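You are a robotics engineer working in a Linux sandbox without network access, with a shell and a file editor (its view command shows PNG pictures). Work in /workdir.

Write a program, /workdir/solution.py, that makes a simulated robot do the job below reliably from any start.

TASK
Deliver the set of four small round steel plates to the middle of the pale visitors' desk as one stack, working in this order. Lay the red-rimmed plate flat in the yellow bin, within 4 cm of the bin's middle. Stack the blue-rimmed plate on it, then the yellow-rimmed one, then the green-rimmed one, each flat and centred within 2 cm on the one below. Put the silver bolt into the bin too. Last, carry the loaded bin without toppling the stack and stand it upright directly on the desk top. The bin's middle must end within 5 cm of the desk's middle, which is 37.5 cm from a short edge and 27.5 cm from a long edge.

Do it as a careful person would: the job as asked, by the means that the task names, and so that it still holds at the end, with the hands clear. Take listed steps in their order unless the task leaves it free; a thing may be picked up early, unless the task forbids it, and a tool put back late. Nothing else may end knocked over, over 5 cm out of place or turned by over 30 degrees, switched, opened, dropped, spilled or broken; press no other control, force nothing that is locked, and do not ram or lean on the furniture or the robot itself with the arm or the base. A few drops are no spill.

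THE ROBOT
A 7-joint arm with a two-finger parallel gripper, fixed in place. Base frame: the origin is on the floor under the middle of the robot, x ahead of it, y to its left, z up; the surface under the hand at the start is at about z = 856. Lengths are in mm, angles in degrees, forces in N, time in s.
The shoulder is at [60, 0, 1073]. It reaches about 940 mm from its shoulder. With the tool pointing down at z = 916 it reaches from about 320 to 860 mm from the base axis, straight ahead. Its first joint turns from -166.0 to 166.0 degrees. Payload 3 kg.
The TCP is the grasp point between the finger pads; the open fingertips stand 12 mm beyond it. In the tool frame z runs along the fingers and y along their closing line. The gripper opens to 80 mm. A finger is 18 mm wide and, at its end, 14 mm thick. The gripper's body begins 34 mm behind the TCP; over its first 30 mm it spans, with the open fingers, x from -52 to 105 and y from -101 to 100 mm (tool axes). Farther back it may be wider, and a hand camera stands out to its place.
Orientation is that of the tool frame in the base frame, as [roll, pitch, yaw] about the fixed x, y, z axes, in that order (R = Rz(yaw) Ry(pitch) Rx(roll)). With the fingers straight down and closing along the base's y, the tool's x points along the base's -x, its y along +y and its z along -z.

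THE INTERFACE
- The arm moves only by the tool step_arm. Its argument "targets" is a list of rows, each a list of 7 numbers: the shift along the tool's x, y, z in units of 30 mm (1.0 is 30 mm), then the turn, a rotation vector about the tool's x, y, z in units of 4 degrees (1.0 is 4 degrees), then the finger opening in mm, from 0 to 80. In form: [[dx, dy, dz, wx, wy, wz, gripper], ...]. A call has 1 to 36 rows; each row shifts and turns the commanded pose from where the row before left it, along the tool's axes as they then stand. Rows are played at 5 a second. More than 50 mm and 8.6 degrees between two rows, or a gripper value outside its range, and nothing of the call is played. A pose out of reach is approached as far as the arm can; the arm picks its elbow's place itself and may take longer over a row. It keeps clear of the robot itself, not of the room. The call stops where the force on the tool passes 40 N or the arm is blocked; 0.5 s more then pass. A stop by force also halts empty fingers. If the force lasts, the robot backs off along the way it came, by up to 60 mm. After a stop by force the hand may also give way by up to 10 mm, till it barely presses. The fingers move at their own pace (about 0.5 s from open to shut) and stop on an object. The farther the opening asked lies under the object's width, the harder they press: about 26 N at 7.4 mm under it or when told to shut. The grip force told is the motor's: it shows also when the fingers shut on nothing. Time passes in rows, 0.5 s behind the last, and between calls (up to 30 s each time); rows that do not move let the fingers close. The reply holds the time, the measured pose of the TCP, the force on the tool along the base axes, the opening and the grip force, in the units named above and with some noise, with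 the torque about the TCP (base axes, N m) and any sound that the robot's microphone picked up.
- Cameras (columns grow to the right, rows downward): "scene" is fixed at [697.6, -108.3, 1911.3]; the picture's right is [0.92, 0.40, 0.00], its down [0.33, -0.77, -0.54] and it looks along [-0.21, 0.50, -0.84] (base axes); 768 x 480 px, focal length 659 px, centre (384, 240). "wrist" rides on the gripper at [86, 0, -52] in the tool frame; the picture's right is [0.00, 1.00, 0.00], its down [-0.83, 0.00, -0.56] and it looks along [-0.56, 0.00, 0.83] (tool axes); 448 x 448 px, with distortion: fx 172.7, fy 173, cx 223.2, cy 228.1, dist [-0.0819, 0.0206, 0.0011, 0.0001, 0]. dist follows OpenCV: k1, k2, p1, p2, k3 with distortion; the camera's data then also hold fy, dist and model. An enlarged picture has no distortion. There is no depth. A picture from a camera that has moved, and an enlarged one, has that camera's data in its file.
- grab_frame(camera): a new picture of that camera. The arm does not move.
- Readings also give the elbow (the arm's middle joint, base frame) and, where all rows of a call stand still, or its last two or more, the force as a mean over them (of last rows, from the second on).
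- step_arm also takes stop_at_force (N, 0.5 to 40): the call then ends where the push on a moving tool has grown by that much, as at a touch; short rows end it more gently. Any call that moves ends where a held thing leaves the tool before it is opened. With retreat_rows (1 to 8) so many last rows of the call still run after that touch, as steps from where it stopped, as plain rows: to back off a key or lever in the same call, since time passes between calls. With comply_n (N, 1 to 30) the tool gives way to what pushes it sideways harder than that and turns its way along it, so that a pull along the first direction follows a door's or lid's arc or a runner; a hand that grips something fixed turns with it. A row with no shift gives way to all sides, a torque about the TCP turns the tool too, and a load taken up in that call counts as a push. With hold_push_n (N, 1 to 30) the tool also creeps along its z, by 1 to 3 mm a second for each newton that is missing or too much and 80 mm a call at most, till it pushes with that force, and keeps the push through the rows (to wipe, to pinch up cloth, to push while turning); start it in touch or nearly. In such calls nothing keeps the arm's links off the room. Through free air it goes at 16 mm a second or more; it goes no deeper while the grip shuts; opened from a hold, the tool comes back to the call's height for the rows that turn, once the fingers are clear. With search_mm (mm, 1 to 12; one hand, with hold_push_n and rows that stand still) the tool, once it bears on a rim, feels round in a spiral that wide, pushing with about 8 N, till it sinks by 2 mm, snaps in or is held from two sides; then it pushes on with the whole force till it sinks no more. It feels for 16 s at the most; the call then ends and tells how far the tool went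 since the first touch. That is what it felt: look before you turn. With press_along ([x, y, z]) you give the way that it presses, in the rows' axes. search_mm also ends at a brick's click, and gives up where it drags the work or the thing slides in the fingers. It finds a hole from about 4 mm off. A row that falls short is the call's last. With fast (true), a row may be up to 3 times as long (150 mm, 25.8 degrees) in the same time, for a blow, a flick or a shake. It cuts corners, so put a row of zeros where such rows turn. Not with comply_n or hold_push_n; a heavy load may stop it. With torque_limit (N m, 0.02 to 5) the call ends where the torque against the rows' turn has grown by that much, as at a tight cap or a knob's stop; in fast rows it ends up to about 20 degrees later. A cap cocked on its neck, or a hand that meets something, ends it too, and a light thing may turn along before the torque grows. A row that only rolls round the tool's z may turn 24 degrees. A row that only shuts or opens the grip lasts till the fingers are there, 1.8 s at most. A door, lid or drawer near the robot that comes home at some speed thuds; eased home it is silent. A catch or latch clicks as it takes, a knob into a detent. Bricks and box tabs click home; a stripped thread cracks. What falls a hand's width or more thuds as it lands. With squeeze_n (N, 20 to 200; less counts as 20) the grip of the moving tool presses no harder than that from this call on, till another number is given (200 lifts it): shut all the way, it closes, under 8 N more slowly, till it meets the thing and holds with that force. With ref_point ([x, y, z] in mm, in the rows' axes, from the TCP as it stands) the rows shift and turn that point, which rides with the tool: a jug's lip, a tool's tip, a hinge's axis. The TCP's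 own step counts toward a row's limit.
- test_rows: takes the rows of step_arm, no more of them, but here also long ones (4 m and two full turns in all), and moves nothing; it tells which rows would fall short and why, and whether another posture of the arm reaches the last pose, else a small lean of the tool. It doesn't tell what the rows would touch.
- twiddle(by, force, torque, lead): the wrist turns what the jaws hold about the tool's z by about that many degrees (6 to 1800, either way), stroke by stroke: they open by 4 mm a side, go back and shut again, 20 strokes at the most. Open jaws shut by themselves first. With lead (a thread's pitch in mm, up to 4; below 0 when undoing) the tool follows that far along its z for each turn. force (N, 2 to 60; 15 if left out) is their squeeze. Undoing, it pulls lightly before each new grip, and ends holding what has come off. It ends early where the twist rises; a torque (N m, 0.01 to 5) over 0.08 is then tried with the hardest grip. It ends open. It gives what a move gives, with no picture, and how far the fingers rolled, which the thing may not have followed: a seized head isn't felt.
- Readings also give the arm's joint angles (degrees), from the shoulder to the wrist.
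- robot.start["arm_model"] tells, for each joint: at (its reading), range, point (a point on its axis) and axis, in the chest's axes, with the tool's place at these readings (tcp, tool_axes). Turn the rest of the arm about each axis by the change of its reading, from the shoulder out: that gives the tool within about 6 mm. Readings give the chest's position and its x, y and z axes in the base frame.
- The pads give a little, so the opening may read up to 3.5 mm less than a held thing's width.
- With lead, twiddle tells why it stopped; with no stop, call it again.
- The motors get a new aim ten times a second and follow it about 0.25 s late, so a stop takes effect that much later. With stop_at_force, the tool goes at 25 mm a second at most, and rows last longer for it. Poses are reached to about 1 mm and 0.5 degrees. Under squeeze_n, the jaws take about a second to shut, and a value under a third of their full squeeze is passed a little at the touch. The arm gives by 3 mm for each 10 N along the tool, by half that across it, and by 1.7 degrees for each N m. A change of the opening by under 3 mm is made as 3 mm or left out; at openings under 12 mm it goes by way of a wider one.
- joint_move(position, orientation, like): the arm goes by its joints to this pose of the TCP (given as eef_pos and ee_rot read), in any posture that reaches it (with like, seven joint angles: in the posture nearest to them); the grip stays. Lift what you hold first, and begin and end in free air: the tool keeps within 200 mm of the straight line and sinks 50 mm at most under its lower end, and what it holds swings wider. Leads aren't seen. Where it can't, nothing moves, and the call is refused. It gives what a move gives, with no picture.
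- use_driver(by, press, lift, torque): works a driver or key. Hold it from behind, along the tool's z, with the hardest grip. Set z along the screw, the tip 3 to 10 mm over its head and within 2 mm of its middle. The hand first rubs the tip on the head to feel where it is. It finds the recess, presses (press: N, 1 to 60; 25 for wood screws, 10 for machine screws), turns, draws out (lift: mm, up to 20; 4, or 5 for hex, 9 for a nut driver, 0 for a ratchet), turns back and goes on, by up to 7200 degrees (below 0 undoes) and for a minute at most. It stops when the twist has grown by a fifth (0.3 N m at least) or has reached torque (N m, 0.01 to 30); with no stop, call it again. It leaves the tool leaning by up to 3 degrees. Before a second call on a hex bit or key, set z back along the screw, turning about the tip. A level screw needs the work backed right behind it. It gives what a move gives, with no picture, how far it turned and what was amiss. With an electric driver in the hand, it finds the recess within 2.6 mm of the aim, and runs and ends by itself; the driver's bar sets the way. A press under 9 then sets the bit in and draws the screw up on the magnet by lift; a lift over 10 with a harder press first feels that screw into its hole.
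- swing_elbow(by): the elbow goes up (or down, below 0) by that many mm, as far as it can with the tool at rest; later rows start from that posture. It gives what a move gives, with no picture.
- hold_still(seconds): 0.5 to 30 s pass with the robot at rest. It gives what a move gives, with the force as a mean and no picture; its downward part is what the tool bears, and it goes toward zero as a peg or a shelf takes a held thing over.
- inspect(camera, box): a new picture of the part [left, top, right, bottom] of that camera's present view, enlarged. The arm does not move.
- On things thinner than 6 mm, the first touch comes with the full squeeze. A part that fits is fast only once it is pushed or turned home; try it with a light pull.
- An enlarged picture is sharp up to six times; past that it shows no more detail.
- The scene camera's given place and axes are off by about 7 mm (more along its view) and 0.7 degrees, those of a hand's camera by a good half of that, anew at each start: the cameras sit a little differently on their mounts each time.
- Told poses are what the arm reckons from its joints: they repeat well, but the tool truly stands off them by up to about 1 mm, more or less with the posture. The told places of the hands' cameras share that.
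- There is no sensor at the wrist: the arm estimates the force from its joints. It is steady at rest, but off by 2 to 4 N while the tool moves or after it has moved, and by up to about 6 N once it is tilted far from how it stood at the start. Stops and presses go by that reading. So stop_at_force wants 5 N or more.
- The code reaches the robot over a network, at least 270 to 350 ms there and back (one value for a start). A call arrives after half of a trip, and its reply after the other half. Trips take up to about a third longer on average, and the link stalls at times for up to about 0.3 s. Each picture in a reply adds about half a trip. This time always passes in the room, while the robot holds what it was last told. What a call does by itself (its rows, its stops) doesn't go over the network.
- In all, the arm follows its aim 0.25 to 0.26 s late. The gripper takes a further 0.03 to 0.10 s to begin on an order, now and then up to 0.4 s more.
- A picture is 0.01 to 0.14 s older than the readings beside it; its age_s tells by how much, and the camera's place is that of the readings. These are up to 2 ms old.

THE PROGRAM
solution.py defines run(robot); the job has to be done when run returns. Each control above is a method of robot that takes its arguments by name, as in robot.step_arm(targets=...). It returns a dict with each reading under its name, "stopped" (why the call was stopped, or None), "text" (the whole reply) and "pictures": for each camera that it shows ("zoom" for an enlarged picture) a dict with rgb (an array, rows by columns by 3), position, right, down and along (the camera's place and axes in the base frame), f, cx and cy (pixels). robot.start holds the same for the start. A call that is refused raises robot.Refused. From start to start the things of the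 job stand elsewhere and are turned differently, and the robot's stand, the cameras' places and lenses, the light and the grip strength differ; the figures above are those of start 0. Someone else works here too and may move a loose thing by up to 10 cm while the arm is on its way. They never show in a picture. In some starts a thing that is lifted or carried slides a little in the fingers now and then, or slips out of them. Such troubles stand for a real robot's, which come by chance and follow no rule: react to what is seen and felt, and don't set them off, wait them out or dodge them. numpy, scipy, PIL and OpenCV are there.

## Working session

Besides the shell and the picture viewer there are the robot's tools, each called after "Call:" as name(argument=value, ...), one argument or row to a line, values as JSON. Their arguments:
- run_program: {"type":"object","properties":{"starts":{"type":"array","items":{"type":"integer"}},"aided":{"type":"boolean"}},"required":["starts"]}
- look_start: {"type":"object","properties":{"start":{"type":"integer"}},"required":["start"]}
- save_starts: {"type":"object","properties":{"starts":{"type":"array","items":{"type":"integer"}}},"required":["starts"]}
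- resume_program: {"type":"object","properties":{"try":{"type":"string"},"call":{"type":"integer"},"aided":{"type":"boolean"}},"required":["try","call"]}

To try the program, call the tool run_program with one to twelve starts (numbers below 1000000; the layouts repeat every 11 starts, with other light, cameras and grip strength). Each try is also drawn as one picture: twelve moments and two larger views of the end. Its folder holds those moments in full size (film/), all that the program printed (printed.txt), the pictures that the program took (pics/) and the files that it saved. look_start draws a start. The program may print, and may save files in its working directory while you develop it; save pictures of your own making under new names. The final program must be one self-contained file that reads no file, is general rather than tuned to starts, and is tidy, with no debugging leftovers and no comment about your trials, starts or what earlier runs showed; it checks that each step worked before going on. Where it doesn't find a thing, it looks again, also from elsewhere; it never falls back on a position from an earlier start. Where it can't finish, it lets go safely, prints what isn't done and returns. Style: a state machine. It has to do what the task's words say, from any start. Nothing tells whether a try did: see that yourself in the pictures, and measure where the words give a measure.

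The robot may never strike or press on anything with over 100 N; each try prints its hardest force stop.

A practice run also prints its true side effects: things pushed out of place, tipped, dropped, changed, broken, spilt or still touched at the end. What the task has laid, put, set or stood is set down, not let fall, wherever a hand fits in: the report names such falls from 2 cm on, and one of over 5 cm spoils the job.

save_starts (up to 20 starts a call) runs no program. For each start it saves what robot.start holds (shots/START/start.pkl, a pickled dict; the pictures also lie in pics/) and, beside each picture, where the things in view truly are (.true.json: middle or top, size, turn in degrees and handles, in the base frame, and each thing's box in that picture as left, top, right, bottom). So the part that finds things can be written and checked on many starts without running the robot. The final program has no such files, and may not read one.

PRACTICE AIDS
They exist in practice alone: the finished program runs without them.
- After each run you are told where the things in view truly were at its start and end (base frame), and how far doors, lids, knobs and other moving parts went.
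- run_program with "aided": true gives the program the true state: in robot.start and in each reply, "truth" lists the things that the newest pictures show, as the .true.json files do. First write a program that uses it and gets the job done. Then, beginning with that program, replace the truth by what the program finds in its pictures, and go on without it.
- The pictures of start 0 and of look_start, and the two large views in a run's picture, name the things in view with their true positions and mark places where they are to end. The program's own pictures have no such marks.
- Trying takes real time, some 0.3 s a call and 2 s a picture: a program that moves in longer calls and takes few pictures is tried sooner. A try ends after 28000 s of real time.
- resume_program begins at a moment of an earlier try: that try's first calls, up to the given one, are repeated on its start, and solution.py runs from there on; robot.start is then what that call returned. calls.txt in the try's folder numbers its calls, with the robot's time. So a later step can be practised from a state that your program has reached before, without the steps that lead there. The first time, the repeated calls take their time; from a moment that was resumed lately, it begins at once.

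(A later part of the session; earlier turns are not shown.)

```bash
cd /workdir && cat src/a_base.py src/b_see.py
```

```text
"""Stack four steel plates in the yellow bin, add the bolt, and stand the bin at the desk's middle.

Lengths are in mm and angles in degrees, in the base frame unless said otherwise.
A pose of the hand is [x, y, z, roll, pitch, yaw].
"""
import contextlib
import copy
import itertools
from collections import Counter, deque
from dataclasses import dataclass, replace
from enum import Enum

import cv2
import numpy as np
from scipy import ndimage
from scipy.spatial.transform import Rotation

DESK_Z = 856.0
DESK_HALF = np.array([275.0, 375.0])
TRAVEL_Z = DESK_Z + 200
COLOURS = ("red", "blue", "yellow", "green")
HUES = {"red": (0, 28), "blue": (218, 35), "yellow": (50, 28), "green": (135, 40)}   # middle and spread
TONES = {"pale": 0.6, "bright": 0.25}   # least on the light side of a border
PLATE_HEIGHT, FLANGE_HEIGHT, FLANGE_RADIUS, HUB_RADIUS = 12.0, 5.0, 26.7, 20.0
THREAD_PITCH = 1.5
BIN_FLOOR, BIN_SILL, BIN_RIM, SCALE_HEIGHT = 4.0, 39.0, 70.0, 19.0
SHOULDER = np.array([60.0, 0.0, 1073.0])
WRIST_REACH = 702.0
UP = np.array([0.0, 0.0, 1.0])


# ---------------------------------------------------------------- geometry

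def unit(angle):
    return np.array([np.cos(np.radians(angle)), np.sin(np.radians(angle)), 0.0])


def bearing(vector):
    return np.degrees(np.arctan2(vector[1], vector[0]))


def normalised(vectors):
    return vectors / np.linalg.norm(vectors, axis=-1, keepdims=True)


def apart(a, b):
    """Distance as seen from above."""
    return np.linalg.norm((a - b)[..., :2], axis=-1)


def crowding(spots, discs, radius):
    """How deep some discs (x, y, radius) reach into a circle round each spot."""
    return np.maximum(0, radius + discs[:, 2] - apart(spots[..., None, :], discs)).sum(-1)


def at_height(point, z):
    return np.array([point[0], point[1], z])


def turned(yaw):
    return Rotation.from_euler("z", yaw, degrees=True).as_matrix()


def corners(box):
    """The eight corners of a box given as (x0, x1, y0, y1, z0, z1)."""
    return np.array(list(itertools.product(*np.reshape(box, (3, 2)))), float)


def circle(radius, z, count=32):
    return np.array([radius * unit(angle) + z * UP for angle in np.arange(count) * 360 / count])


def skin(box, step=5.0):
    """Points spread over the faces of a box."""
    ticks = [np.linspace(a, b, int(np.ceil((b - a) / step)) + 1) for a, b in np.reshape(box, (3, 2))]
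    grid = np.stack(np.meshgrid(*ticks, indexing="ij"), -1)
    outer = np.ones(grid.shape[:3], bool)
    outer[1:-1, 1:-1, 1:-1] = False
    return grid[outer]


def exits(origins, directions, boxes):
    """How far along each ray it has left the last box that it meets; 0 if it meets none."""
    low, high = (boxes.T.copy()[..., None] - origins.T.copy()[:, None]) / (directions.T.copy()[:, None] + 1e-9)
    enter, leave = np.minimum(low, high).max(0), np.maximum(low, high).min(0)
    return np.where(enter < leave, leave, 0).max(0, initial=0)


@dataclass
class Thing:
    """Where a rigid thing is: the middle of its underside and its axes (as columns)."""
    origin: np.ndarray
    axes: np.ndarray

    def at(self, points):
        return np.asarray(points, float) @ self.axes.T + self.origin

    def local(self, points):
        return (points - self.origin) @ self.axes

    @property
    def yaw(self):
        return bearing(self.axes[:, 0])

    @property
    def tilt(self):
        return np.degrees(np.arccos(np.clip(self.axes[2, 2], -1, 1)))

    @property
    def level(self):
        return self.tilt < 1


# ---------------------------------------------------------------- shapes

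@dataclass
class Outline:
    """The look of a thing: convex parts, with +1 if they have the colour and -1 if the colour lies round them."""
    colour: str
    parts: list
    lowest: float = -1.0   # borders below this height of the thing aren't trusted
    weight: float = 1.0    # of an edge that is borne out, where there are few


@dataclass
class Kind:
    """How a small thing is handled."""
    points: np.ndarray   # its surface
    opening: float       # of the fingers, on the way to it
    release: float       # of the fingers, to let it go
    widths: tuple        # between which the fingers stop on a good grip
    tips: float          # height of the fingertips over its underside
    stages: tuple        # heights over the grip at which the hand stops for a new look


FLANGE = np.vstack([circle(FLANGE_RADIUS, 0), circle(FLANGE_RADIUS, FLANGE_HEIGHT)])
HUB_TOP = circle(HUB_RADIUS, PLATE_HEIGHT)
HUB = np.vstack([circle(HUB_RADIUS, FLANGE_HEIGHT), HUB_TOP])
PLATE = Kind(np.vstack([FLANGE, HUB, circle(10, PLATE_HEIGHT, 8)]), 54, 48, (34, 42), 7.5, (70, 14))
OVERTURNED = Kind(PLATE.points * [1, 1, -1] + PLATE_HEIGHT * UP, 66, 62, (47, 56), 3.0, (70,))
BOLT = Kind(skin((-30, 30, -9, 9, 0, 17)), 52, 16, (5, 13), 3.0, (100,))

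# The bin's x runs from its low front wall to its rear wall, which has a lip on the inside.
BIN_POINTS = np.vstack([skin(box) for box in (
    (-100, 100, 71, 75, 0, BIN_RIM), (-100, 100, -75, -71, 0, BIN_RIM), (96, 100, -75, 75, 0, BIN_RIM),
    (-100, -96, -75, 75, 0, BIN_SILL), (-100, -96, 58, 75, 0, BIN_RIM), (-100, -96, -75, -58, 0, BIN_RIM),
    (84, 96, -71, 71, 55, 63))])
SCALE_BOX = (-128, 92, -85, 85, -SCALE_HEIGHT, 0)   # under the bin, as that first stands
STACK_PLACE = (-23, 16, BIN_FLOOR)   # near the middle, where the hand fits between the walls
BAYS = [(x, y, BIN_FLOOR) for x in (-28, -42) for y in range(-39, 40, 13)]   # where the hand can take a plate
PORCH = (-175, 12, 0)                # before the low wall
PROPS = [(-108, y, 22) for y in range(-40, 41, 10)]   # where a plate can stand on its rim against the low wall
HANDLES = ((-18, 73, 55), (12, 73, 55), (-48, 73, 55))   # on the wall next to the stack; the first is in balance
WALL_WIDTHS = (1.2, 7)
# To right an overturned plate: the hand's lean and the height of the flange's middle, lying and then standing.
STROKE = ((27, PLATE_HEIGHT - FLANGE_HEIGHT / 2), (-60, FLANGE_RADIUS))

OUTLINES = {colour: Outline(colour, [(FLANGE, 1), (HUB, -1), (HUB_TOP, -1)]) for colour in COLOURS}
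RIMS = {colour: Outline(colour, [(FLANGE, 1)]) for colour in COLOURS}   # all that shows of a covered plate
BACK = Outline("bright", [(OVERTURNED.points[:len(FLANGE)], -1)], weight=1.5)   # an overturned plate is bare steel
OUTLINES["desk"] = Outline("pale", [(corners((-1, 1, -1, 1, 0, 0))[::2] * [*DESK_HALF, 0], 1)])
OUTLINES["bin"] = Outline("yellow", [
    (np.array([(x, y, top) for x, y in path] + [(0.98 * x, 0.97 * y, 0) for x, y in path]), 1) for path, top in (
        ([(-100, 62), (-100, 70), (-95, 75), (95, 75), (100, 70)], BIN_RIM),
        ([(-100, -62), (-100, -70), (-95, -75), (95, -75), (100, -70)], BIN_RIM),
        ([(95, 75), (100, 70), (100, -70), (95, -75)], BIN_RIM),
        ([(-100, 70), (-100, -70)], BIN_SILL))], lowest=15.0)

# The hand as boxes in the tool frame.
PALM = np.reshape([(-22, 22, -102, 102, -60, -34), (-31, 31, -104, 106, -125, -60), (-52, -29, -15, 15, -83, -46),
                   (-46, 46, -90, 46, -270, -110)], (-1, 3, 2))
CAMERA = np.reshape([(84, 108, -15, 15, -80, -48), (74, 111, -15, 15, -84, -58),
                     (28, 84, -7, 7, -100, -67)], (-1, 3, 2))
BODY_CORNERS = np.vstack([corners(box) for box in (*PALM, *CAMERA)])


def finger_boxes(gap):
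    boxes = []
    for half_width, inner, outer, z0, z1 in ((9.5, 0, 14, -6, 12), (10, 4, 20, -14, -6), (11, 8, 26, -34, -14)):
        inner, outer = gap / 2 + inner, gap / 2 + outer
        boxes += [(-half_width, half_width, inner, outer, z0, z1), (-half_width, half_width, -outer, -inner, z0, z1)]
    return np.reshape(boxes, (-1, 3, 2))


def hand_boxes(*gaps):
    return np.vstack([PALM, CAMERA, *map(finger_boxes, gaps)])


# ---------------------------------------------------------------- pictures

class Calibration:
    """What is learnt about a camera: its error on the mount and its colour cast."""

    def __init__(self):
        self.mount = np.zeros(6)
        self.gains = np.ones(3, np.float32)


class View:
    """One picture with the camera that took it; the hand is left out of it."""

    def __init__(self, picture, calibration, tool=None, gap=None):
        self.picture, self.calibration = picture, calibration
        self.focal = picture["f"]
        self.matrix = np.array([[picture["f"], 0, picture["cx"] - 0.5],
                                [0, picture.get("fy", picture["f"]), picture["cy"] - 0.5], [0, 0, 1]])
        self.distortion = np.array(picture.get("dist", [0] * 5), float)
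        self.told_axes = np.array([picture["right"], picture["down"], picture["along"]], float).T
        self.rgb = cv2.GaussianBlur(picture["rgb"].astype(np.float32), (0, 0), 0.7 if self.focal < 300 else 1.2)
        self.clear = np.ones(self.rgb.shape[:2], bool) if tool is None else ~self._hand_pixels(tool, gap)
        self.borders = {}

    @property
    def position(self):
        return self.picture["position"] + self.told_axes @ self.calibration.mount[:3]

    @property
    def axes(self):
        return self.told_axes @ Rotation.from_rotvec(self.calibration.mount[3:]).as_matrix()

    def directions(self, pixels):
        """Unit rays through pixels, in the camera's frame."""
        flat = cv2.undistortPointsIter(np.reshape(pixels, (-1, 1, 2)).astype(float), self.matrix, self.distortion,
                                       None, None, (cv2.TERM_CRITERIA_COUNT, 12, 0))[:, 0]
        return normalised(np.c_[flat, np.ones(len(flat))])

    def pixels(self, points):
        """Where points appear; those behind the camera get a place far outside the picture."""
        x, y, depth = np.moveaxis((points - self.position) @ self.axes, -1, 0)
        x, y = x / np.maximum(depth, 1), y / np.maximum(depth, 1)
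        k1, k2, p1, p2, k3 = self.distortion
        r2 = np.minimum(x * x + y * y, 6)
        radial = 1 + r2 * (k1 + r2 * (k2 + r2 * k3))
        bent = np.stack([x * radial + 2 * p1 * x * y + p2 * (r2 + 2 * x * x),
                         y * radial + 2 * p2 * x * y + p1 * (r2 + 2 * y * y)], -1)
        bent[(depth <= 1) | (r2 >= 6)] = -9
        return bent * np.diag(self.matrix)[:2] + self.matrix[:2, 2]

    def sample(self, layer, points):
        """A layer of the picture at a 2D array of points, and 1 where those points are in clear view."""
        where = self.pixels(points).astype(np.float32)
        seen = cv2.remap(self.clear.astype(np.float32), where, None, cv2.INTER_NEAREST)
        return cv2.remap(layer.astype(np.float32), where, None, cv2.INTER_LINEAR), seen

    def without(self, points):
        """The same view, less the pixels that these points cover."""
        clear = self.clear.astype(np.uint8)
        radii = 5 * self.focal / np.linalg.norm(points - self.position, axis=1)
        for (column, row), radius in zip(self.pixels(points), radii):
            cv2.circle(clear, (round(column), round(row)), round(radius), 0, -1)
        view = copy.copy(self)
        view.clear, view.borders = clear > 0, {}
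        return view

    def _hand_pixels(self, tool, gap):
        height, width = self.rgb.shape[:2]
        grid = np.stack(np.meshgrid(np.arange(1.5, width, 4), np.arange(1.5, height, 4)), -1)
        rays = self.directions(grid) @ self.axes.T @ tool.axes
        hidden = exits(tool.local(self.position[None]), rays, np.vstack([PALM, finger_boxes(gap)]) + [-3, 3]) > 0
        return cv2.resize(hidden.reshape(grid.shape[:2]).astype(np.float32), (width, height)) > 0.1

    def balanced(self):
        gains = self.calibration.gains
        return np.minimum(self.rgb * gains, 255 * gains.min())

    def colour(self, name):
        """A layer that is above zero where the picture has that colour."""
        rgb = self.balanced()
        hue, spread = np.radians(HUES[name])
        phases = np.radians([0, 120, 240]) - hue
        along, across = rgb @ np.cos(phases), rgb @ np.sin(phases)
        return (along - np.abs(across) / np.tan(spread) - 0.12 * rgb.max(2) - 3).astype(np.float32)

    def tone(self, name):
        """How 'pale' (in its darkest channel) or 'bright' (in any) the picture is, as a share of the utmost."""
        grey = self.balanced().min(2) if name == "pale" else self.balanced().max(2)
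        return grey / np.percentile(grey[self.clear], 96)

    def edges(self, name):
        """Rays to the border of a colour or a tone, the directions out of it, and whether a second colour is near."""
        if name not in self.borders:
            layer = self.colour(name) if name in HUES else self.tone(name)
            high, low = cv2.dilate(layer, np.ones((5, 5))), cv2.erode(layer, np.ones((5, 5)))
            steep = (high > 3) & (low < 0.45 * high) if name in HUES else (high > TONES[name]) & (low < 0.8 * high)
            usable = self.clear & steep
            slope = np.gradient(cv2.GaussianBlur(layer, (0, 0), 1.0))
            layer, found = layer - (high + low) / 2, []
            for down, right in ((0, 1), (1, 0)):
                beyond = np.roll(layer, (-down, -right), (0, 1))
                row, col = np.nonzero(((layer * beyond < 0) & usable)[:-1, :-1])
                share = layer[row, col] / (layer - beyond)[row, col]
                found.append(np.c_[col + right * share, row + down * share, slope[1][row, col], slope[0][row, col]])
            found = np.vstack(found + [[0, 0, 1, 0]])
            rays = self.directions(found[:, :2])
            outward = self.directions(found[:, :2] - normalised(found[:, 2:] + 1e-9)) - rays
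            others = np.max([self.colour(other) for other in ("red", "blue", "green") if other != name], 0)
            mixed = cv2.dilate(others, np.ones((7, 7)))[tuple(found[:, 1::-1].astype(int).T)] > 8
            self.borders[name] = rays, normalised(outward), mixed
        rays, outward, mixed = self.borders[name]
        return rays @ self.axes.T, outward @ self.axes.T, mixed


def match_outline(view, thing, outline, gate):
    """Pair the colour's border with the thing's outline.

    Gives, for each pair within the gate, the gap (as an angle), the outline's normal, the point on the outline
    (from the camera) and the number of the outline's edge.
    """
    rays, outward, mixed = view.edges(outline.colour)
    middle = thing.origin - view.position
    distance = np.linalg.norm(middle)
    size = max(np.linalg.norm(part, axis=1).max() for part, _ in outline.parts) + gate
    if size < distance:
        near = rays @ middle > np.sqrt(distance ** 2 - size ** 2)
        rays, outward, mixed = rays[near], outward[near], mixed[near]
    best = np.full(len(rays), gate / distance + 0.7 / view.focal)
    gaps, normals, points, numbers = np.zeros(len(rays)), 0 * rays, 0 * rays, np.full(len(rays), -1)
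    for index, (part, sign) in enumerate(outline.parts):
        hull = thing.at(part) - view.position
        ring = cv2.convexHull((hull[:, :2] / np.maximum(-hull[:, 2:], 1)).astype(np.float32), returnPoints=False)[:, 0]
        start, along = hull[ring], hull[np.roll(ring, -1)] - hull[ring]
        normal = normalised(np.cross(start, along))
        normal *= -np.sign(normal @ hull.mean(0))[:, None]
        edge = (rays @ normal.T).argmax(1)
        normal, start, along = normal[edge], start[edge], along[edge]
        gap = (rays * normal).sum(1)
        better = (np.abs(gap) < best) & (sign * (outward * normal).sum(1) > 0.75) & ~(mixed & (sign < 0))
        across = np.cross(rays, normal)
        share = np.clip(-(start * across).sum(1) / ((along * across).sum(1) + 1e-9), 0, 1)
        best[better], gaps[better], normals[better] = np.abs(gap[better]), gap[better], normal[better]
        points[better], numbers[better] = (start + share[:, None] * along)[better], 100 * index + ring[edge[better]]
    paired = (numbers >= 0) & (thing.local(points + view.position)[:, 2] > outline.lowest)
    return gaps[paired], normals[paired], points[paired], numbers[paired]


def fit_outlines(views, models, gates, calibrate=False):
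    """Move things till their outlines lie on the colour borders in all views.

    A model is (thing, outline, freedom); freedom tells how far its shift and its turn, about the base
    axes, are expected to change. With calibrate, the camera's mount is corrected along with them.
    """
    freedom = np.concatenate([np.r_[f[:3], np.radians(f[3:])] for *_, f in models]
                             + [np.r_[[4.0] * 3, [0.01] * 3] * calibrate])
    total = np.zeros(len(freedom))
    for gate in gates:
        normal_matrix, pull = np.eye(len(freedom)), -total
        for view, (index, (thing, outline, _)) in itertools.product(views, enumerate(models)):
            gaps, normals, points, _ = match_outline(view, thing, outline, gate)
            ranges = np.linalg.norm(points, axis=1, keepdims=True)
            rows = np.zeros((len(gaps), len(freedom)))
            lever = points + view.position - thing.origin
            rows[:, 6 * index:6 * index + 6] = np.c_[normals, np.cross(lever, normals)] / ranges
            rows[:, -6:] = -np.c_[normals @ view.told_axes, np.cross(points, normals) @ view.axes] / ranges
            rows *= freedom
            noise = 0.5 / view.focal + 0.3 / ranges[:, 0]
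            tolerance = 0.4 * gate / ranges[:, 0] + 0.3 / view.focal
            weights = min(1, 60 / max(len(gaps), 1)) / noise ** 2 / (1 + (gaps / tolerance) ** 2)
            normal_matrix += rows.T @ (rows * weights[:, None])
            pull = pull + rows.T @ (gaps * weights)
        step = np.linalg.solve(normal_matrix, pull)
        total += step
        *moves, mount = (step * freedom).reshape(-1, 6)
        for (thing, *_), move in zip(models, moves):
            thing.origin = thing.origin + move[:3]
            thing.axes = Rotation.from_rotvec(move[3:]).as_matrix() @ thing.axes
        views[0].calibration.mount += mount


def plan_grid(frame, half, step, z):
    """Points of a level grid at height z, around a frame's origin and along its axes."""
    ticks = [np.arange(-h, h + step / 2, step) for h in half]
    x, y = np.meshgrid(*ticks, indexing="ij")
    grid = x[..., None] * unit(frame.yaw) + y[..., None] * unit(frame.yaw + 90) + frame.origin
    grid[..., 2] = z
    return grid


def bar_kernel(length, width, angle, step):
    """A rectangle turned by an angle, as a filter on a plan grid."""
    reach = int(np.hypot(length, width) / 2 / step) + 1
    x, y = np.mgrid[-reach:reach + 1, -reach:reach + 1] * step
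    cos, sin = unit(angle)[:2]
    inside = np.minimum(length / 2 - np.abs(x * cos + y * sin), width / 2 - np.abs(y * cos - x * sin))
    return np.clip(inside / step + 0.5, 0, 1).astype(np.float32)


def filtered(layer, kernel):
    return cv2.filter2D(layer, -1, kernel, borderType=cv2.BORDER_CONSTANT)


def peak(layer):
    return np.unravel_index(layer.argmax(), layer.shape)


def best_rectangle(evidence, grid, size, step):
    """The place and turn of the rectangle that covers the most evidence, and the mean evidence in it."""
    scores = np.array([filtered(evidence, bar_kernel(*size, angle, step)) for angle in range(0, 180, 2)])
    turn, *cell = peak(scores)
    yaw = 2.0 * turn + bearing(grid[1, 0] - grid[0, 0])
    return grid[tuple(cell)].copy(), yaw, scores.max() * step ** 2 / np.prod(size)
```

```bash
cd /workdir && cat src/c_find.py src/d_arm.py
```

```text
# ---------------------------------------------------------------- finding things

ON_LEVEL = np.array([20, 20, 0, 0, 0, 0.0])
UPRIGHT = np.array([30, 30, 0, 0, 0, 6.0])
ANYHOW = np.array([20, 20, 10, 25, 25, 0.0])


def find_desk(views):
    """The desk top, roughly; its x axis points away from the robot, across the short way."""
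    grid = plan_grid(Thing(SHOULDER, np.eye(3)), (1200, 1200), 12, DESK_Z)
    evidence = np.zeros(grid.shape[:2], np.float32)
    for view in views:
        layer = np.where(view.tone("pale") > 0.72, 1, np.where(view.colour("yellow") > 0, 0.3, -0.4))
        evidence += np.prod(view.sample(layer, grid), 0) / len(views)
    origin, yaw, score = best_rectangle(evidence, grid, 2 * DESK_HALF, 12)
    if score < 0.2:
        return None
    return Thing(origin, turned(yaw if unit(yaw) @ (origin - SHOULDER) > 0 else yaw + 180))


def balance_colours(views, desk):
    """Take the colour cast out, so that the desk top is grey."""
    grid = plan_grid(desk, DESK_HALF - 20, 10, DESK_Z)
    colours = [np.ones((1, 3), np.float32)]
    for view in views:
        rgb, seen = view.sample(view.rgb, grid)
        colours.append(rgb[(seen > 0) & (rgb.max(2) < 245) & (rgb.min(2) > 0.55 * np.median(rgb[seen > 0]))])
        view.borders.clear()
    colours = np.vstack(colours)
    views[0].calibration.gains = np.median(colours[:, 1:2] / colours, 0)


def fit_bin(views, guess, freedom):
    """The bin near a guess, and how many points of the yellow border bear it out."""
    tray = replace(guess)
    fit_outlines(views, [(tray, OUTLINES["bin"], freedom)], (20, 15, 10, 8, 5, 4, 3, 2, 2))
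    return tray, sum(len(match_outline(view, tray, OUTLINES["bin"], 1.5)[0]) for view in views)


def stand_bin(views, guess, may_lean):
    """The bin standing on the desk or on the scale or, where that fits much better, leaning between them; or None."""
    tray, support = fit_bin(views, guess, np.array([20, 20, 6, 3, 3, 6]))
    fits = [fit_bin(views, Thing(at_height(tray.origin, DESK_Z + height), turned(tray.yaw)), UPRIGHT)
            for height in (0, SCALE_HEIGHT)]
    tray, support = max(fits + [(tray, 0.65 * support)] * may_lean, key=lambda fit: fit[1])
    return tray if support > 400 else None


def guess_bin(views, desk):
    """The bin, roughly, from the yellow that the views have in common."""
    grid = plan_grid(desk, DESK_HALF + 60, 6, DESK_Z + 40)
    samples = np.array([view.sample(view.colour("yellow") > 0, grid) for view in views])
    share = samples.prod(1).sum(0) / np.maximum(samples[:, 1].sum(0), 1)
    origin, yaw, _ = best_rectangle(share ** 2 - 0.5, grid, (200, 150), 6)
    fits = [fit_bin(views, Thing(origin - 30 * UP, turned(yaw + turn)), np.array([20, 20, 10, 2, 2, 10]))
            for turn in (0, 90, 180, 270)]
    return max(fits, key=lambda fit: fit[1])[0]


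def ring_kernel(inner, outer, step):
    x, y = np.mgrid[-44:45:step, -44:45:step]
    ring = ((np.hypot(x, y) >= inner) & (np.hypot(x, y) <= outer)).astype(np.float32)
    return ring / ring.sum()


def best_places(scores, grid, least, count):
    """The highest peaks of a score, well apart from each other."""
    places = []
    while len(places) < count and scores.max() > least:
        places.append(grid[peak(scores)])
        scores = np.where(apart(grid, places[-1]) < 30, 0, scores)
    return places


def fit_plate(views, outline, guess, freedom):
    """The plate near a guess, and how many edges of its outline lie on a border in the pictures."""
    plate = replace(guess)
    fit_outlines(views, [(plate, outline, ON_LEVEL)], (9, 6, 4))
    fit_outlines(views, [(plate, outline, freedom)], (5, 4, 3, 2, 2, 1.5, 1.5))
    return plate, outline.weight * sum(len(set(match_outline(view, plate, outline, 1.0)[3])) for view in views)


def best_fit(views, outline, guesses, freedom):
    fits = [fit_plate(views, outline, guess, freedom) for guess in guesses]
    return max(fits, key=lambda fit: fit[1] * (1 - fit[0].tilt / 300), default=(None, 0))


def fit_leaning_plate(views, outline, guess):
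    """The same for a plate that may lean steeply, to any side."""
    leans = [guess.axes, *Rotation.from_rotvec(circle(50, 0, 8), degrees=True).as_matrix()]
    plate, _ = best_fit(views, outline, [replace(guess, axes=axes) for axes in leans], ANYHOW)
    return fit_plate(views, outline, plate, ANYHOW)


def plate_guesses(views, outline, frame, half, levels):
    """The likeliest places in an area and on some levels for a coloured ring round a hub, or for a dark disc."""
    if outline is BACK:
        kernel = ring_kernel(6, 25, 2) - 0.7 * ring_kernel(30, 38, 2)
        masks = [(view.tone("bright") < 0.7) & np.all([view.colour(name) < 5 for name in COLOURS], 0) for view in views]
    else:
        kernel = ring_kernel(20, 28, 2) - ring_kernel(0, 14, 2) - 0.3 * ring_kernel(36, 44, 2)
        layers = [view.colour(outline.colour) for view in views]
        masks = [layer > 0.45 * cv2.dilate(np.maximum(layer, 0), np.ones((15, 15))) for layer in layers]
    grids = np.array([plan_grid(frame, half, 2, level + 7) for level in levels])
    scores = np.zeros(grids.shape[:3], np.float32)
    for view, mask in zip(views, masks):
        for score, grid in zip(scores, grids):
            score += np.maximum(filtered(np.prod(view.sample(mask, grid), 0), kernel), -0.1)
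    return [Thing(place - 7 * UP, np.eye(3)) for place in best_places(scores, grids, 0.12, 4)]


def find_plate(views, outline, frame, half, level, freedom):
    """A plate that lies about flat on a level, or None."""
    plate, support = best_fit(views, outline, plate_guesses(views, outline, frame, half, [level]), freedom)
    return plate if support >= 25 + 5 * len(views) else None


def bolt_guesses(views, desk, level):
    """The likeliest places for a small bar that stands out from plain ground."""
    step = 2.5
    grid = plan_grid(desk, DESK_HALF - 8, step, level + 6)
    contrasts = []
    for view in views:
        pale, seen = view.sample(view.tone("pale"), grid)
        grey = np.clip(200 + 80 * np.log(pale + 0.1), 0, 255).astype(np.uint8)
        contrasts.append(seen * np.clip((np.abs(grey - cv2.medianBlur(grey, 15).astype(np.float32)) - 2) / 10, 0, 1))
    contrast = np.sort(contrasts, 0)[-3:-1].mean(0)
    scores = np.zeros_like(contrast)
    for angle in range(0, 180, 15):
        bar, near, far = (bar_kernel(*size, angle, step) for size in ((58, 11), (62, 22), (80, 40)))
        around = (filtered(contrast, far) - filtered(contrast, near)) / (far.sum() - near.sum())
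        scores = np.maximum(scores, filtered(contrast, bar / bar.sum()) - 1.5 * around)
    return [place - 6 * UP for place in best_places(scores, grid, 0.15, 4)]


def ripples(grey, step, pitch):
    """How strongly a plan picture ripples at a pitch, for each of twelve directions."""
    spectrum = np.fft.fft2(grey)
    x, y = np.meshgrid(*(np.fft.fftfreq(count, step) for count in grey.shape), indexing="ij")
    bands = (np.exp(-((x - u) ** 2 + (y - v) ** 2) / (2 * 0.1 ** 2)) for u, v, _ in circle(1 / pitch, 0, 24)[:12])
    return 2 * np.abs([np.fft.ifft2(spectrum * band) for band in bands])


def fit_bolt(view, guess):
    """The bolt near a guess, told by the pitch of its thread in an enlarged picture."""
    step = 0.4
    grid = plan_grid(Thing(guess, np.eye(3)), (63.8, 63.8), step, guess[2] + 9)
    brightness = np.log(view.picture["rgb"].mean(2) + 25)
    grey, seen = view.sample(brightness, grid)
    grey -= cv2.GaussianBlur(grey, (0, 0), 3)
    ripple = np.max(ripples(grey, step, THREAD_PITCH) - 1.3 * ripples(grey, step, 2 * THREAD_PITCH), 0)
    thread = np.clip((ripple * cv2.erode(seen, np.ones((7, 7))) - 0.003) / 0.006, 0, 1).astype(np.float32)[::2, ::2]
    scores = []
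    for angle in range(0, 180, 3):
        bar, around = bar_kernel(50, 10, angle, 2 * step), bar_kernel(62, 22, angle, 2 * step)
        scores.append((3 * filtered(thread, bar) - filtered(thread, around)) / (2 * bar.sum()))
    if np.max(scores) < 0.4:
        return None
    turn, *cell = peak(np.array(scores))
    shank = Thing(grid[::2, ::2][tuple(cell)] - 9 * UP, turned(3.0 * turn))
    grey, seen = view.sample(cv2.GaussianBlur(brightness, (0, 0), 1.2), plan_grid(shank, (36, 11), 0.5, guess[2] + 9))
    edges = np.hypot(*np.gradient(grey)) * cv2.erode(seen, np.ones((5, 5)))
    head_side = np.sign(edges[-18:].sum() - edges[:18].sum())
    return Thing(shank.at([4.5 * head_side, 0, 0]), shank.axes)


def find_clutter(views, desk, known):
    """Points on whatever stands on the desk beside the known points.

    That is the space through which no view sees the bare top and, since a pale lid looks like the top,
    also each upright side that two views see.
    """
    step, half, bare, unknown, covered = 5, DESK_HALF - 10, 0, 1, 2
    grid = plan_grid(desk, half, step, DESK_Z)
    voxels = grid + np.arange(0, 170, step)[:, None, None, None] * UP
    sights = []
    for view in views:
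        pale, seen = view.sample(view.tone("pale"), grid)
        yellow, _ = view.sample(view.colour("yellow"), grid)
        glare = np.prod(view.sample(view.rgb.min(2) > 240, grid), 0).sum() / max(seen.sum(), 1)
        sight = np.select([(seen == 0) | (yellow > 10), pale > 0.55 + 0.28 * glare ** 0.5], [unknown, bare], covered)
        rays = voxels - view.position
        cells = (desk.local(view.position + rays * (DESK_Z - view.position[2]) / rays[..., 2:])[..., :2] + half) / step
        sights.append(ndimage.map_coordinates(sight, np.moveaxis(cells, -1, 0), order=0, cval=unknown))
    sights = np.array(sights)
    free = np.ones(grid.shape[:2], bool)
    free[tuple(np.clip((desk.local(known)[:, :2] + half) / step, 0, 2 * half / step).round().astype(int).T)] = False
    sides = (np.cumprod(sights == covered, 1).sum(0) >= 2) & (ndimage.distance_transform_edt(free) * step > 20)
    hull = (sights != bare).all(0)
    feet = ndimage.binary_opening(hull[0] & sides[0], np.ones((5, 5)))
    solid = sides | ndimage.binary_propagation(sides, mask=hull & (ndimage.distance_transform_edt(~feet) * step <= 25))
    solid &= voxels[..., 2] > DESK_Z + 25
    lumps, _ = ndimage.label(solid)
    solid &= np.bincount(lumps.ravel())[lumps] > 25
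    return voxels[solid & ~ndimage.binary_erosion(solid)] + step * UP


# ---------------------------------------------------------------- the arm

class Trouble(Exception):
    """A move didn't end as planned."""


class Touched(Trouble):
    """The hand met something."""


class Slipped(Trouble):
    """What the hand held has left it."""


def twist(pose):
    """About where the last joint stands."""
    return bearing(pose[:3] - SHOULDER) + 180 - pose[5]


def hand_pose(point, yaw, pitch=0.0, roll=180.0):
    """A pose whose yaw is counted the way that the last joint can turn."""
    pose = np.array([*point, roll % 360, pitch, yaw], float)
    pose[5] += 360 * round((twist(pose) + 46) / 360)
    return pose


def shifted(pose, shift):
    return pose + np.r_[shift, 0, 0, 0]


def tool_frame(pose):
    return Thing(pose[:3], Rotation.from_euler("xyz", pose[3:], degrees=True).as_matrix())


def wrist(pose):
    """The middle of the wrist, and that of the forearm's end beside it."""
    along = tool_frame(pose).axes[:, 2]
    top = pose[:3] - 207 * along
    left = normalised(np.cross(top - SHOULDER, along))
    middle = top - 88 * np.cross(along, left)
    return np.array([middle, middle + 80 * left])


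def overreach(pose):
    return np.linalg.norm(wrist(pose)[0] - SHOULDER) - WRIST_REACH


def in_reach(pose):
    return -192 < twist(pose) < 100 and overreach(pose) < 0 and apart(pose[:3], SHOULDER) > 290


def pulled_in(pose):
    """The pose, drawn toward the robot as far as its reach demands."""
    while overreach(pose) > 0:
        pose = shifted(pose, -(overreach(pose) + 0.5) * unit(bearing(pose[:3] - SHOULDER)))
    return pose


def between(poses, step, turn):
    """Poses along a path, no more than a step and a turn apart."""
    way = [poses[0]]
    for start, end in zip(poses, poses[1:]):
        count = int(np.ceil(max(1, np.linalg.norm((end - start)[:3]) / step, np.abs(end - start)[3:].sum() / turn)))
        way += list(np.linspace(start, end, count + 1)[1:])
    return np.array(way)


def grip_pose(kind, thing, yaw, lean):
    """The hand on a thing, leaning about the fingers' closing line; it tilts as the thing does."""
    normal = thing.axes[:, 2]
    tilt = Rotation.from_rotvec(normalised(np.cross(UP, normal) + 1e-9) * thing.tilt, degrees=True)
    roll, pitch, yaw = (tilt * Rotation.from_euler("xyz", [180, lean, yaw], degrees=True)).as_euler("xyz", degrees=True)
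    height = kind.tips + unit(abs(lean)) @ [12, 9.5, 0]
    return hand_pose(thing.origin + height * normal, yaw, pitch, roll)


def stroke_pose(place, lean, height):
    """The hand leaning round the middle of a flange that is so high over a place."""
    pose = hand_pose(place.at(height * UP), place.yaw, lean)
    return shifted(pose, -6 * tool_frame(pose).axes[:, 2])


class Arm:
    """Moves the hand through poses, and takes pictures with its camera."""

    def __init__(self, robot):
        self.robot, self.reading, self.opening = robot, robot.start, 80
        self.calibration = Calibration()

    @property
    def pose(self):
        roll, pitch, yaw = self.reading["ee_rot"]
        return hand_pose(self.reading["eef_pos"], yaw, pitch, roll)

    @property
    def gap(self):
        return self.reading["finger_gap"]

    def play(self, rows, **options):
        for first in range(0, len(rows), 36):
            self.reading = self.robot.step_arm(targets=np.array(rows[first:first + 36], float).tolist(), **options)
            stopped = self.reading["stopped"]
            if stopped:
                raise (Slipped if "left the tool" in stopped else Touched)(stopped)

    def move(self, *poses, opening=None, step=45.0, turn=8.0, **options):
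        self.opening = self.opening if opening is None else opening
        way = between([self.pose, *poses], step, turn)
        way = between([way[0], *map(pulled_in, way[1:])], 49, 8.5)
        frames = [tool_frame(pose) for pose in way]
        self.play([[*a.local(b.origin) / 30, *Rotation.from_matrix(a.axes.T @ b.axes).as_rotvec(degrees=True) / 4,
                    self.opening] for a, b in zip(frames, frames[1:])], **options)
        if np.abs(self.pose - way[-1]).max() > 8:
            raise Trouble("the arm fell short of its aim")

    def feel_to(self, pose, slack, force=8):
        """Go gently to a pose; a touch within the slack of it is no trouble."""
        try:
            self.move(pose, step=4, stop_at_force=force)
        except Touched:
            if np.linalg.norm((self.pose - pose)[:3]) > slack:
                raise

    def set_fingers(self, opening, squeeze=200):
        self.opening = opening
        self.play([[0, 0, 0, 0, 0, 0, opening]], squeeze_n=squeeze)

    def rise(self):
        if self.pose[2] < TRAVEL_Z - 5:
            self.move(shifted(self.pose, (TRAVEL_Z - self.pose[2]) * UP), step=30)

    def travel(self, pose):
        """Go with the empty hand to a pose that is clear of everything on the desk."""
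        self.rise()
        self.move(pose, opening=80)
        if abs(self.reading["joint angles"][2]) > 35:
            self.centre_elbow()

    def centre_elbow(self):
        """Bring the elbow back over the line from the shoulder to the hand, which keeps its pose."""
        pose, joints = self.pose, self.reading["joint angles"]
        like = [float(bearing(pose[:3] - SHOULDER)), joints[1], 0, joints[3], 0, joints[5], float(twist(pose))]
        with contextlib.suppress(self.robot.Refused):
            self.reading = self.robot.joint_move(position=self.reading["eef_pos"], orientation=self.reading["ee_rot"],
                                                 like=like)

    def wipe(self, shift):
        """Press on what the fingertips touch, and slide them along."""
        count = int(np.linalg.norm(shift) / 2.5) + 1
        still = [0, 0, 0, 0, 0, 0, self.opening]
        self.play([still] * 4 + [[*shift @ tool_frame(self.pose).axes / 30 / count, *still[3:]]] * count, hold_push_n=8)

    def view(self, picture):
        return View(picture, self.calibration, tool_frame(self.pose), self.gap)

    def look(self):
        return self.view(self.robot.grab_frame(camera="wrist")["pictures"]["wrist"])

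    def look_closely(self, point, radius=70):
        """The whole picture, and the part round a point enlarged."""
        whole = self.look()
        half = int(np.clip(radius * whole.focal / np.linalg.norm(point - whole.position), 38, 120))
        middle = np.clip(whole.pixels(point[None])[0], half, np.array(whole.rgb.shape[1::-1]) - half).astype(int)
        reply = self.robot.inspect(camera="wrist", box=np.r_[middle - half, middle + half].tolist())
        return [whole, self.view(reply["pictures"]["zoom"])]


# ---------------------------------------------------------------- planning

class Room:
    """What the hand has to keep clear of: the desk top, points on the things on it, and the space behind it."""

    def __init__(self, desk, points):
        self.desk, self.points = desk, points[np.argsort(-points[:, 2])]
        self.tops = self.points[np.unique(self.points[:, :2] // 5, axis=0, return_index=True)[1]]

    def clearance(self, pose, boxes):
        tool = tool_frame(pose)
        points = self.points[(apart(self.points, tool.at(-160 * UP)) < 220) & (self.points[:, 2] > pose[2] - 45)]
        local, (low, high) = tool.local(points).T.copy()[:, None], boxes.T.copy()[..., None]
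        outside = np.maximum(low - local, local - high)
        distances = np.sqrt((np.maximum(outside, 0) ** 2).sum(0)) + np.minimum(outside.max(0), 0)
        body = self.desk.local(tool.at(BODY_CORNERS))
        joint = (np.linalg.norm(points[:, None] - wrist(pose), axis=2) - [55, 48]).min(initial=99)
        return min(distances.min(initial=99), joint, body[:, 2].min(), DESK_HALF[0] + 50 - body[:, 0].max())

    def choose(self, options, boxes, wanted=14.0):
        """Of options (cost, pose or poses, ...), the best one that the hand can come down to, or None."""
        best, best_cost = None, np.inf
        for option in sorted(options, key=lambda option: option[0]):
            cost, poses = option[0], np.reshape(option[1], (-1, 6))
            if cost >= best_cost:
                break
            if not all(in_reach(pose) and in_reach(shifted(pose, 60 * UP)) for pose in poses):
                continue
            clear = wanted
            for height, pose in itertools.product((0, 20, 45), poses):
                if clear > 0 and cost + wanted - clear < best_cost:
                    clear = min(clear, self.clearance(shifted(pose, height * UP), boxes))
            cost += wanted - clear + 8 * max(0, 6 - clear)
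            if clear > 0 and cost < best_cost:
                best, best_cost = option, cost
        return best

    def lowest(self, pose, boxes, berth):
        """The least height of a pose at which the boxes pass over all that comes within a berth of their sides."""
        tool, boxes = tool_frame(pose), boxes + np.outer([berth, berth, 8], [-1, 1])
        tool.origin = tool.origin + (DESK_Z - tool.at(corners(boxes[-1]))[:, 2].min()) * UP
        tops = tool.local(self.tops[apart(self.tops, tool.origin - 70 * tool.axes[:, 2]) < 160])
        return tool.origin[2] + exits(tops, -tool.axes[2:], boxes).max(initial=0)

    def route(self, start, goal, boxes, porch=None):
        """A low way for a load, the last of the boxes, from over one pose to over another.

        It may bend round what is in the way, and may come in by a porch, where the hand has done turning.
        """
        def along(stops):
            doubled = np.repeat(between(stops, 25, 8), 2, 0)
            way = (doubled[1:] + doubled[:-1]) / 2
            heights = np.array([self.lowest(pose, boxes, min(10, 2 + apart(pose, goal) / 12)) for pose in way])
            heights[[0, -1]] = np.maximum(heights[[0, -1]], way[[0, -1], 2] + 10)
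            heights, index = ndimage.maximum_filter1d(heights, 3), np.arange(len(way))
            way[:, 2] = (heights - 15 * np.abs(index[:, None] - index)).max(1)
            return way[::2]

        def effort(stops):
            way = along(stops)
            return apart(way[1:], way[:-1]) @ (way[1:, 2] + way[:-1, 2] - 2 * DESK_Z - 20) ** 2

        def bent(first, rest, lengths):
            bends = [shifted((first + rest[0]) / 2, shift) for length in lengths for shift in circle(length, 0, 8)]
            bends = [bend for bend in bends if (np.abs(self.desk.local(bend[:3]))[:2] < DESK_HALF - 50).all()]
            return min([[first, *rest]] + [[first, bend, *rest] for bend in bends], key=effort)

        entry = [goal] if porch is None else bent(np.r_[porch[:2], goal[2:]], [goal], [30])
        return along(min([start, goal], bent(start, entry, [60, 120]), key=effort))
```

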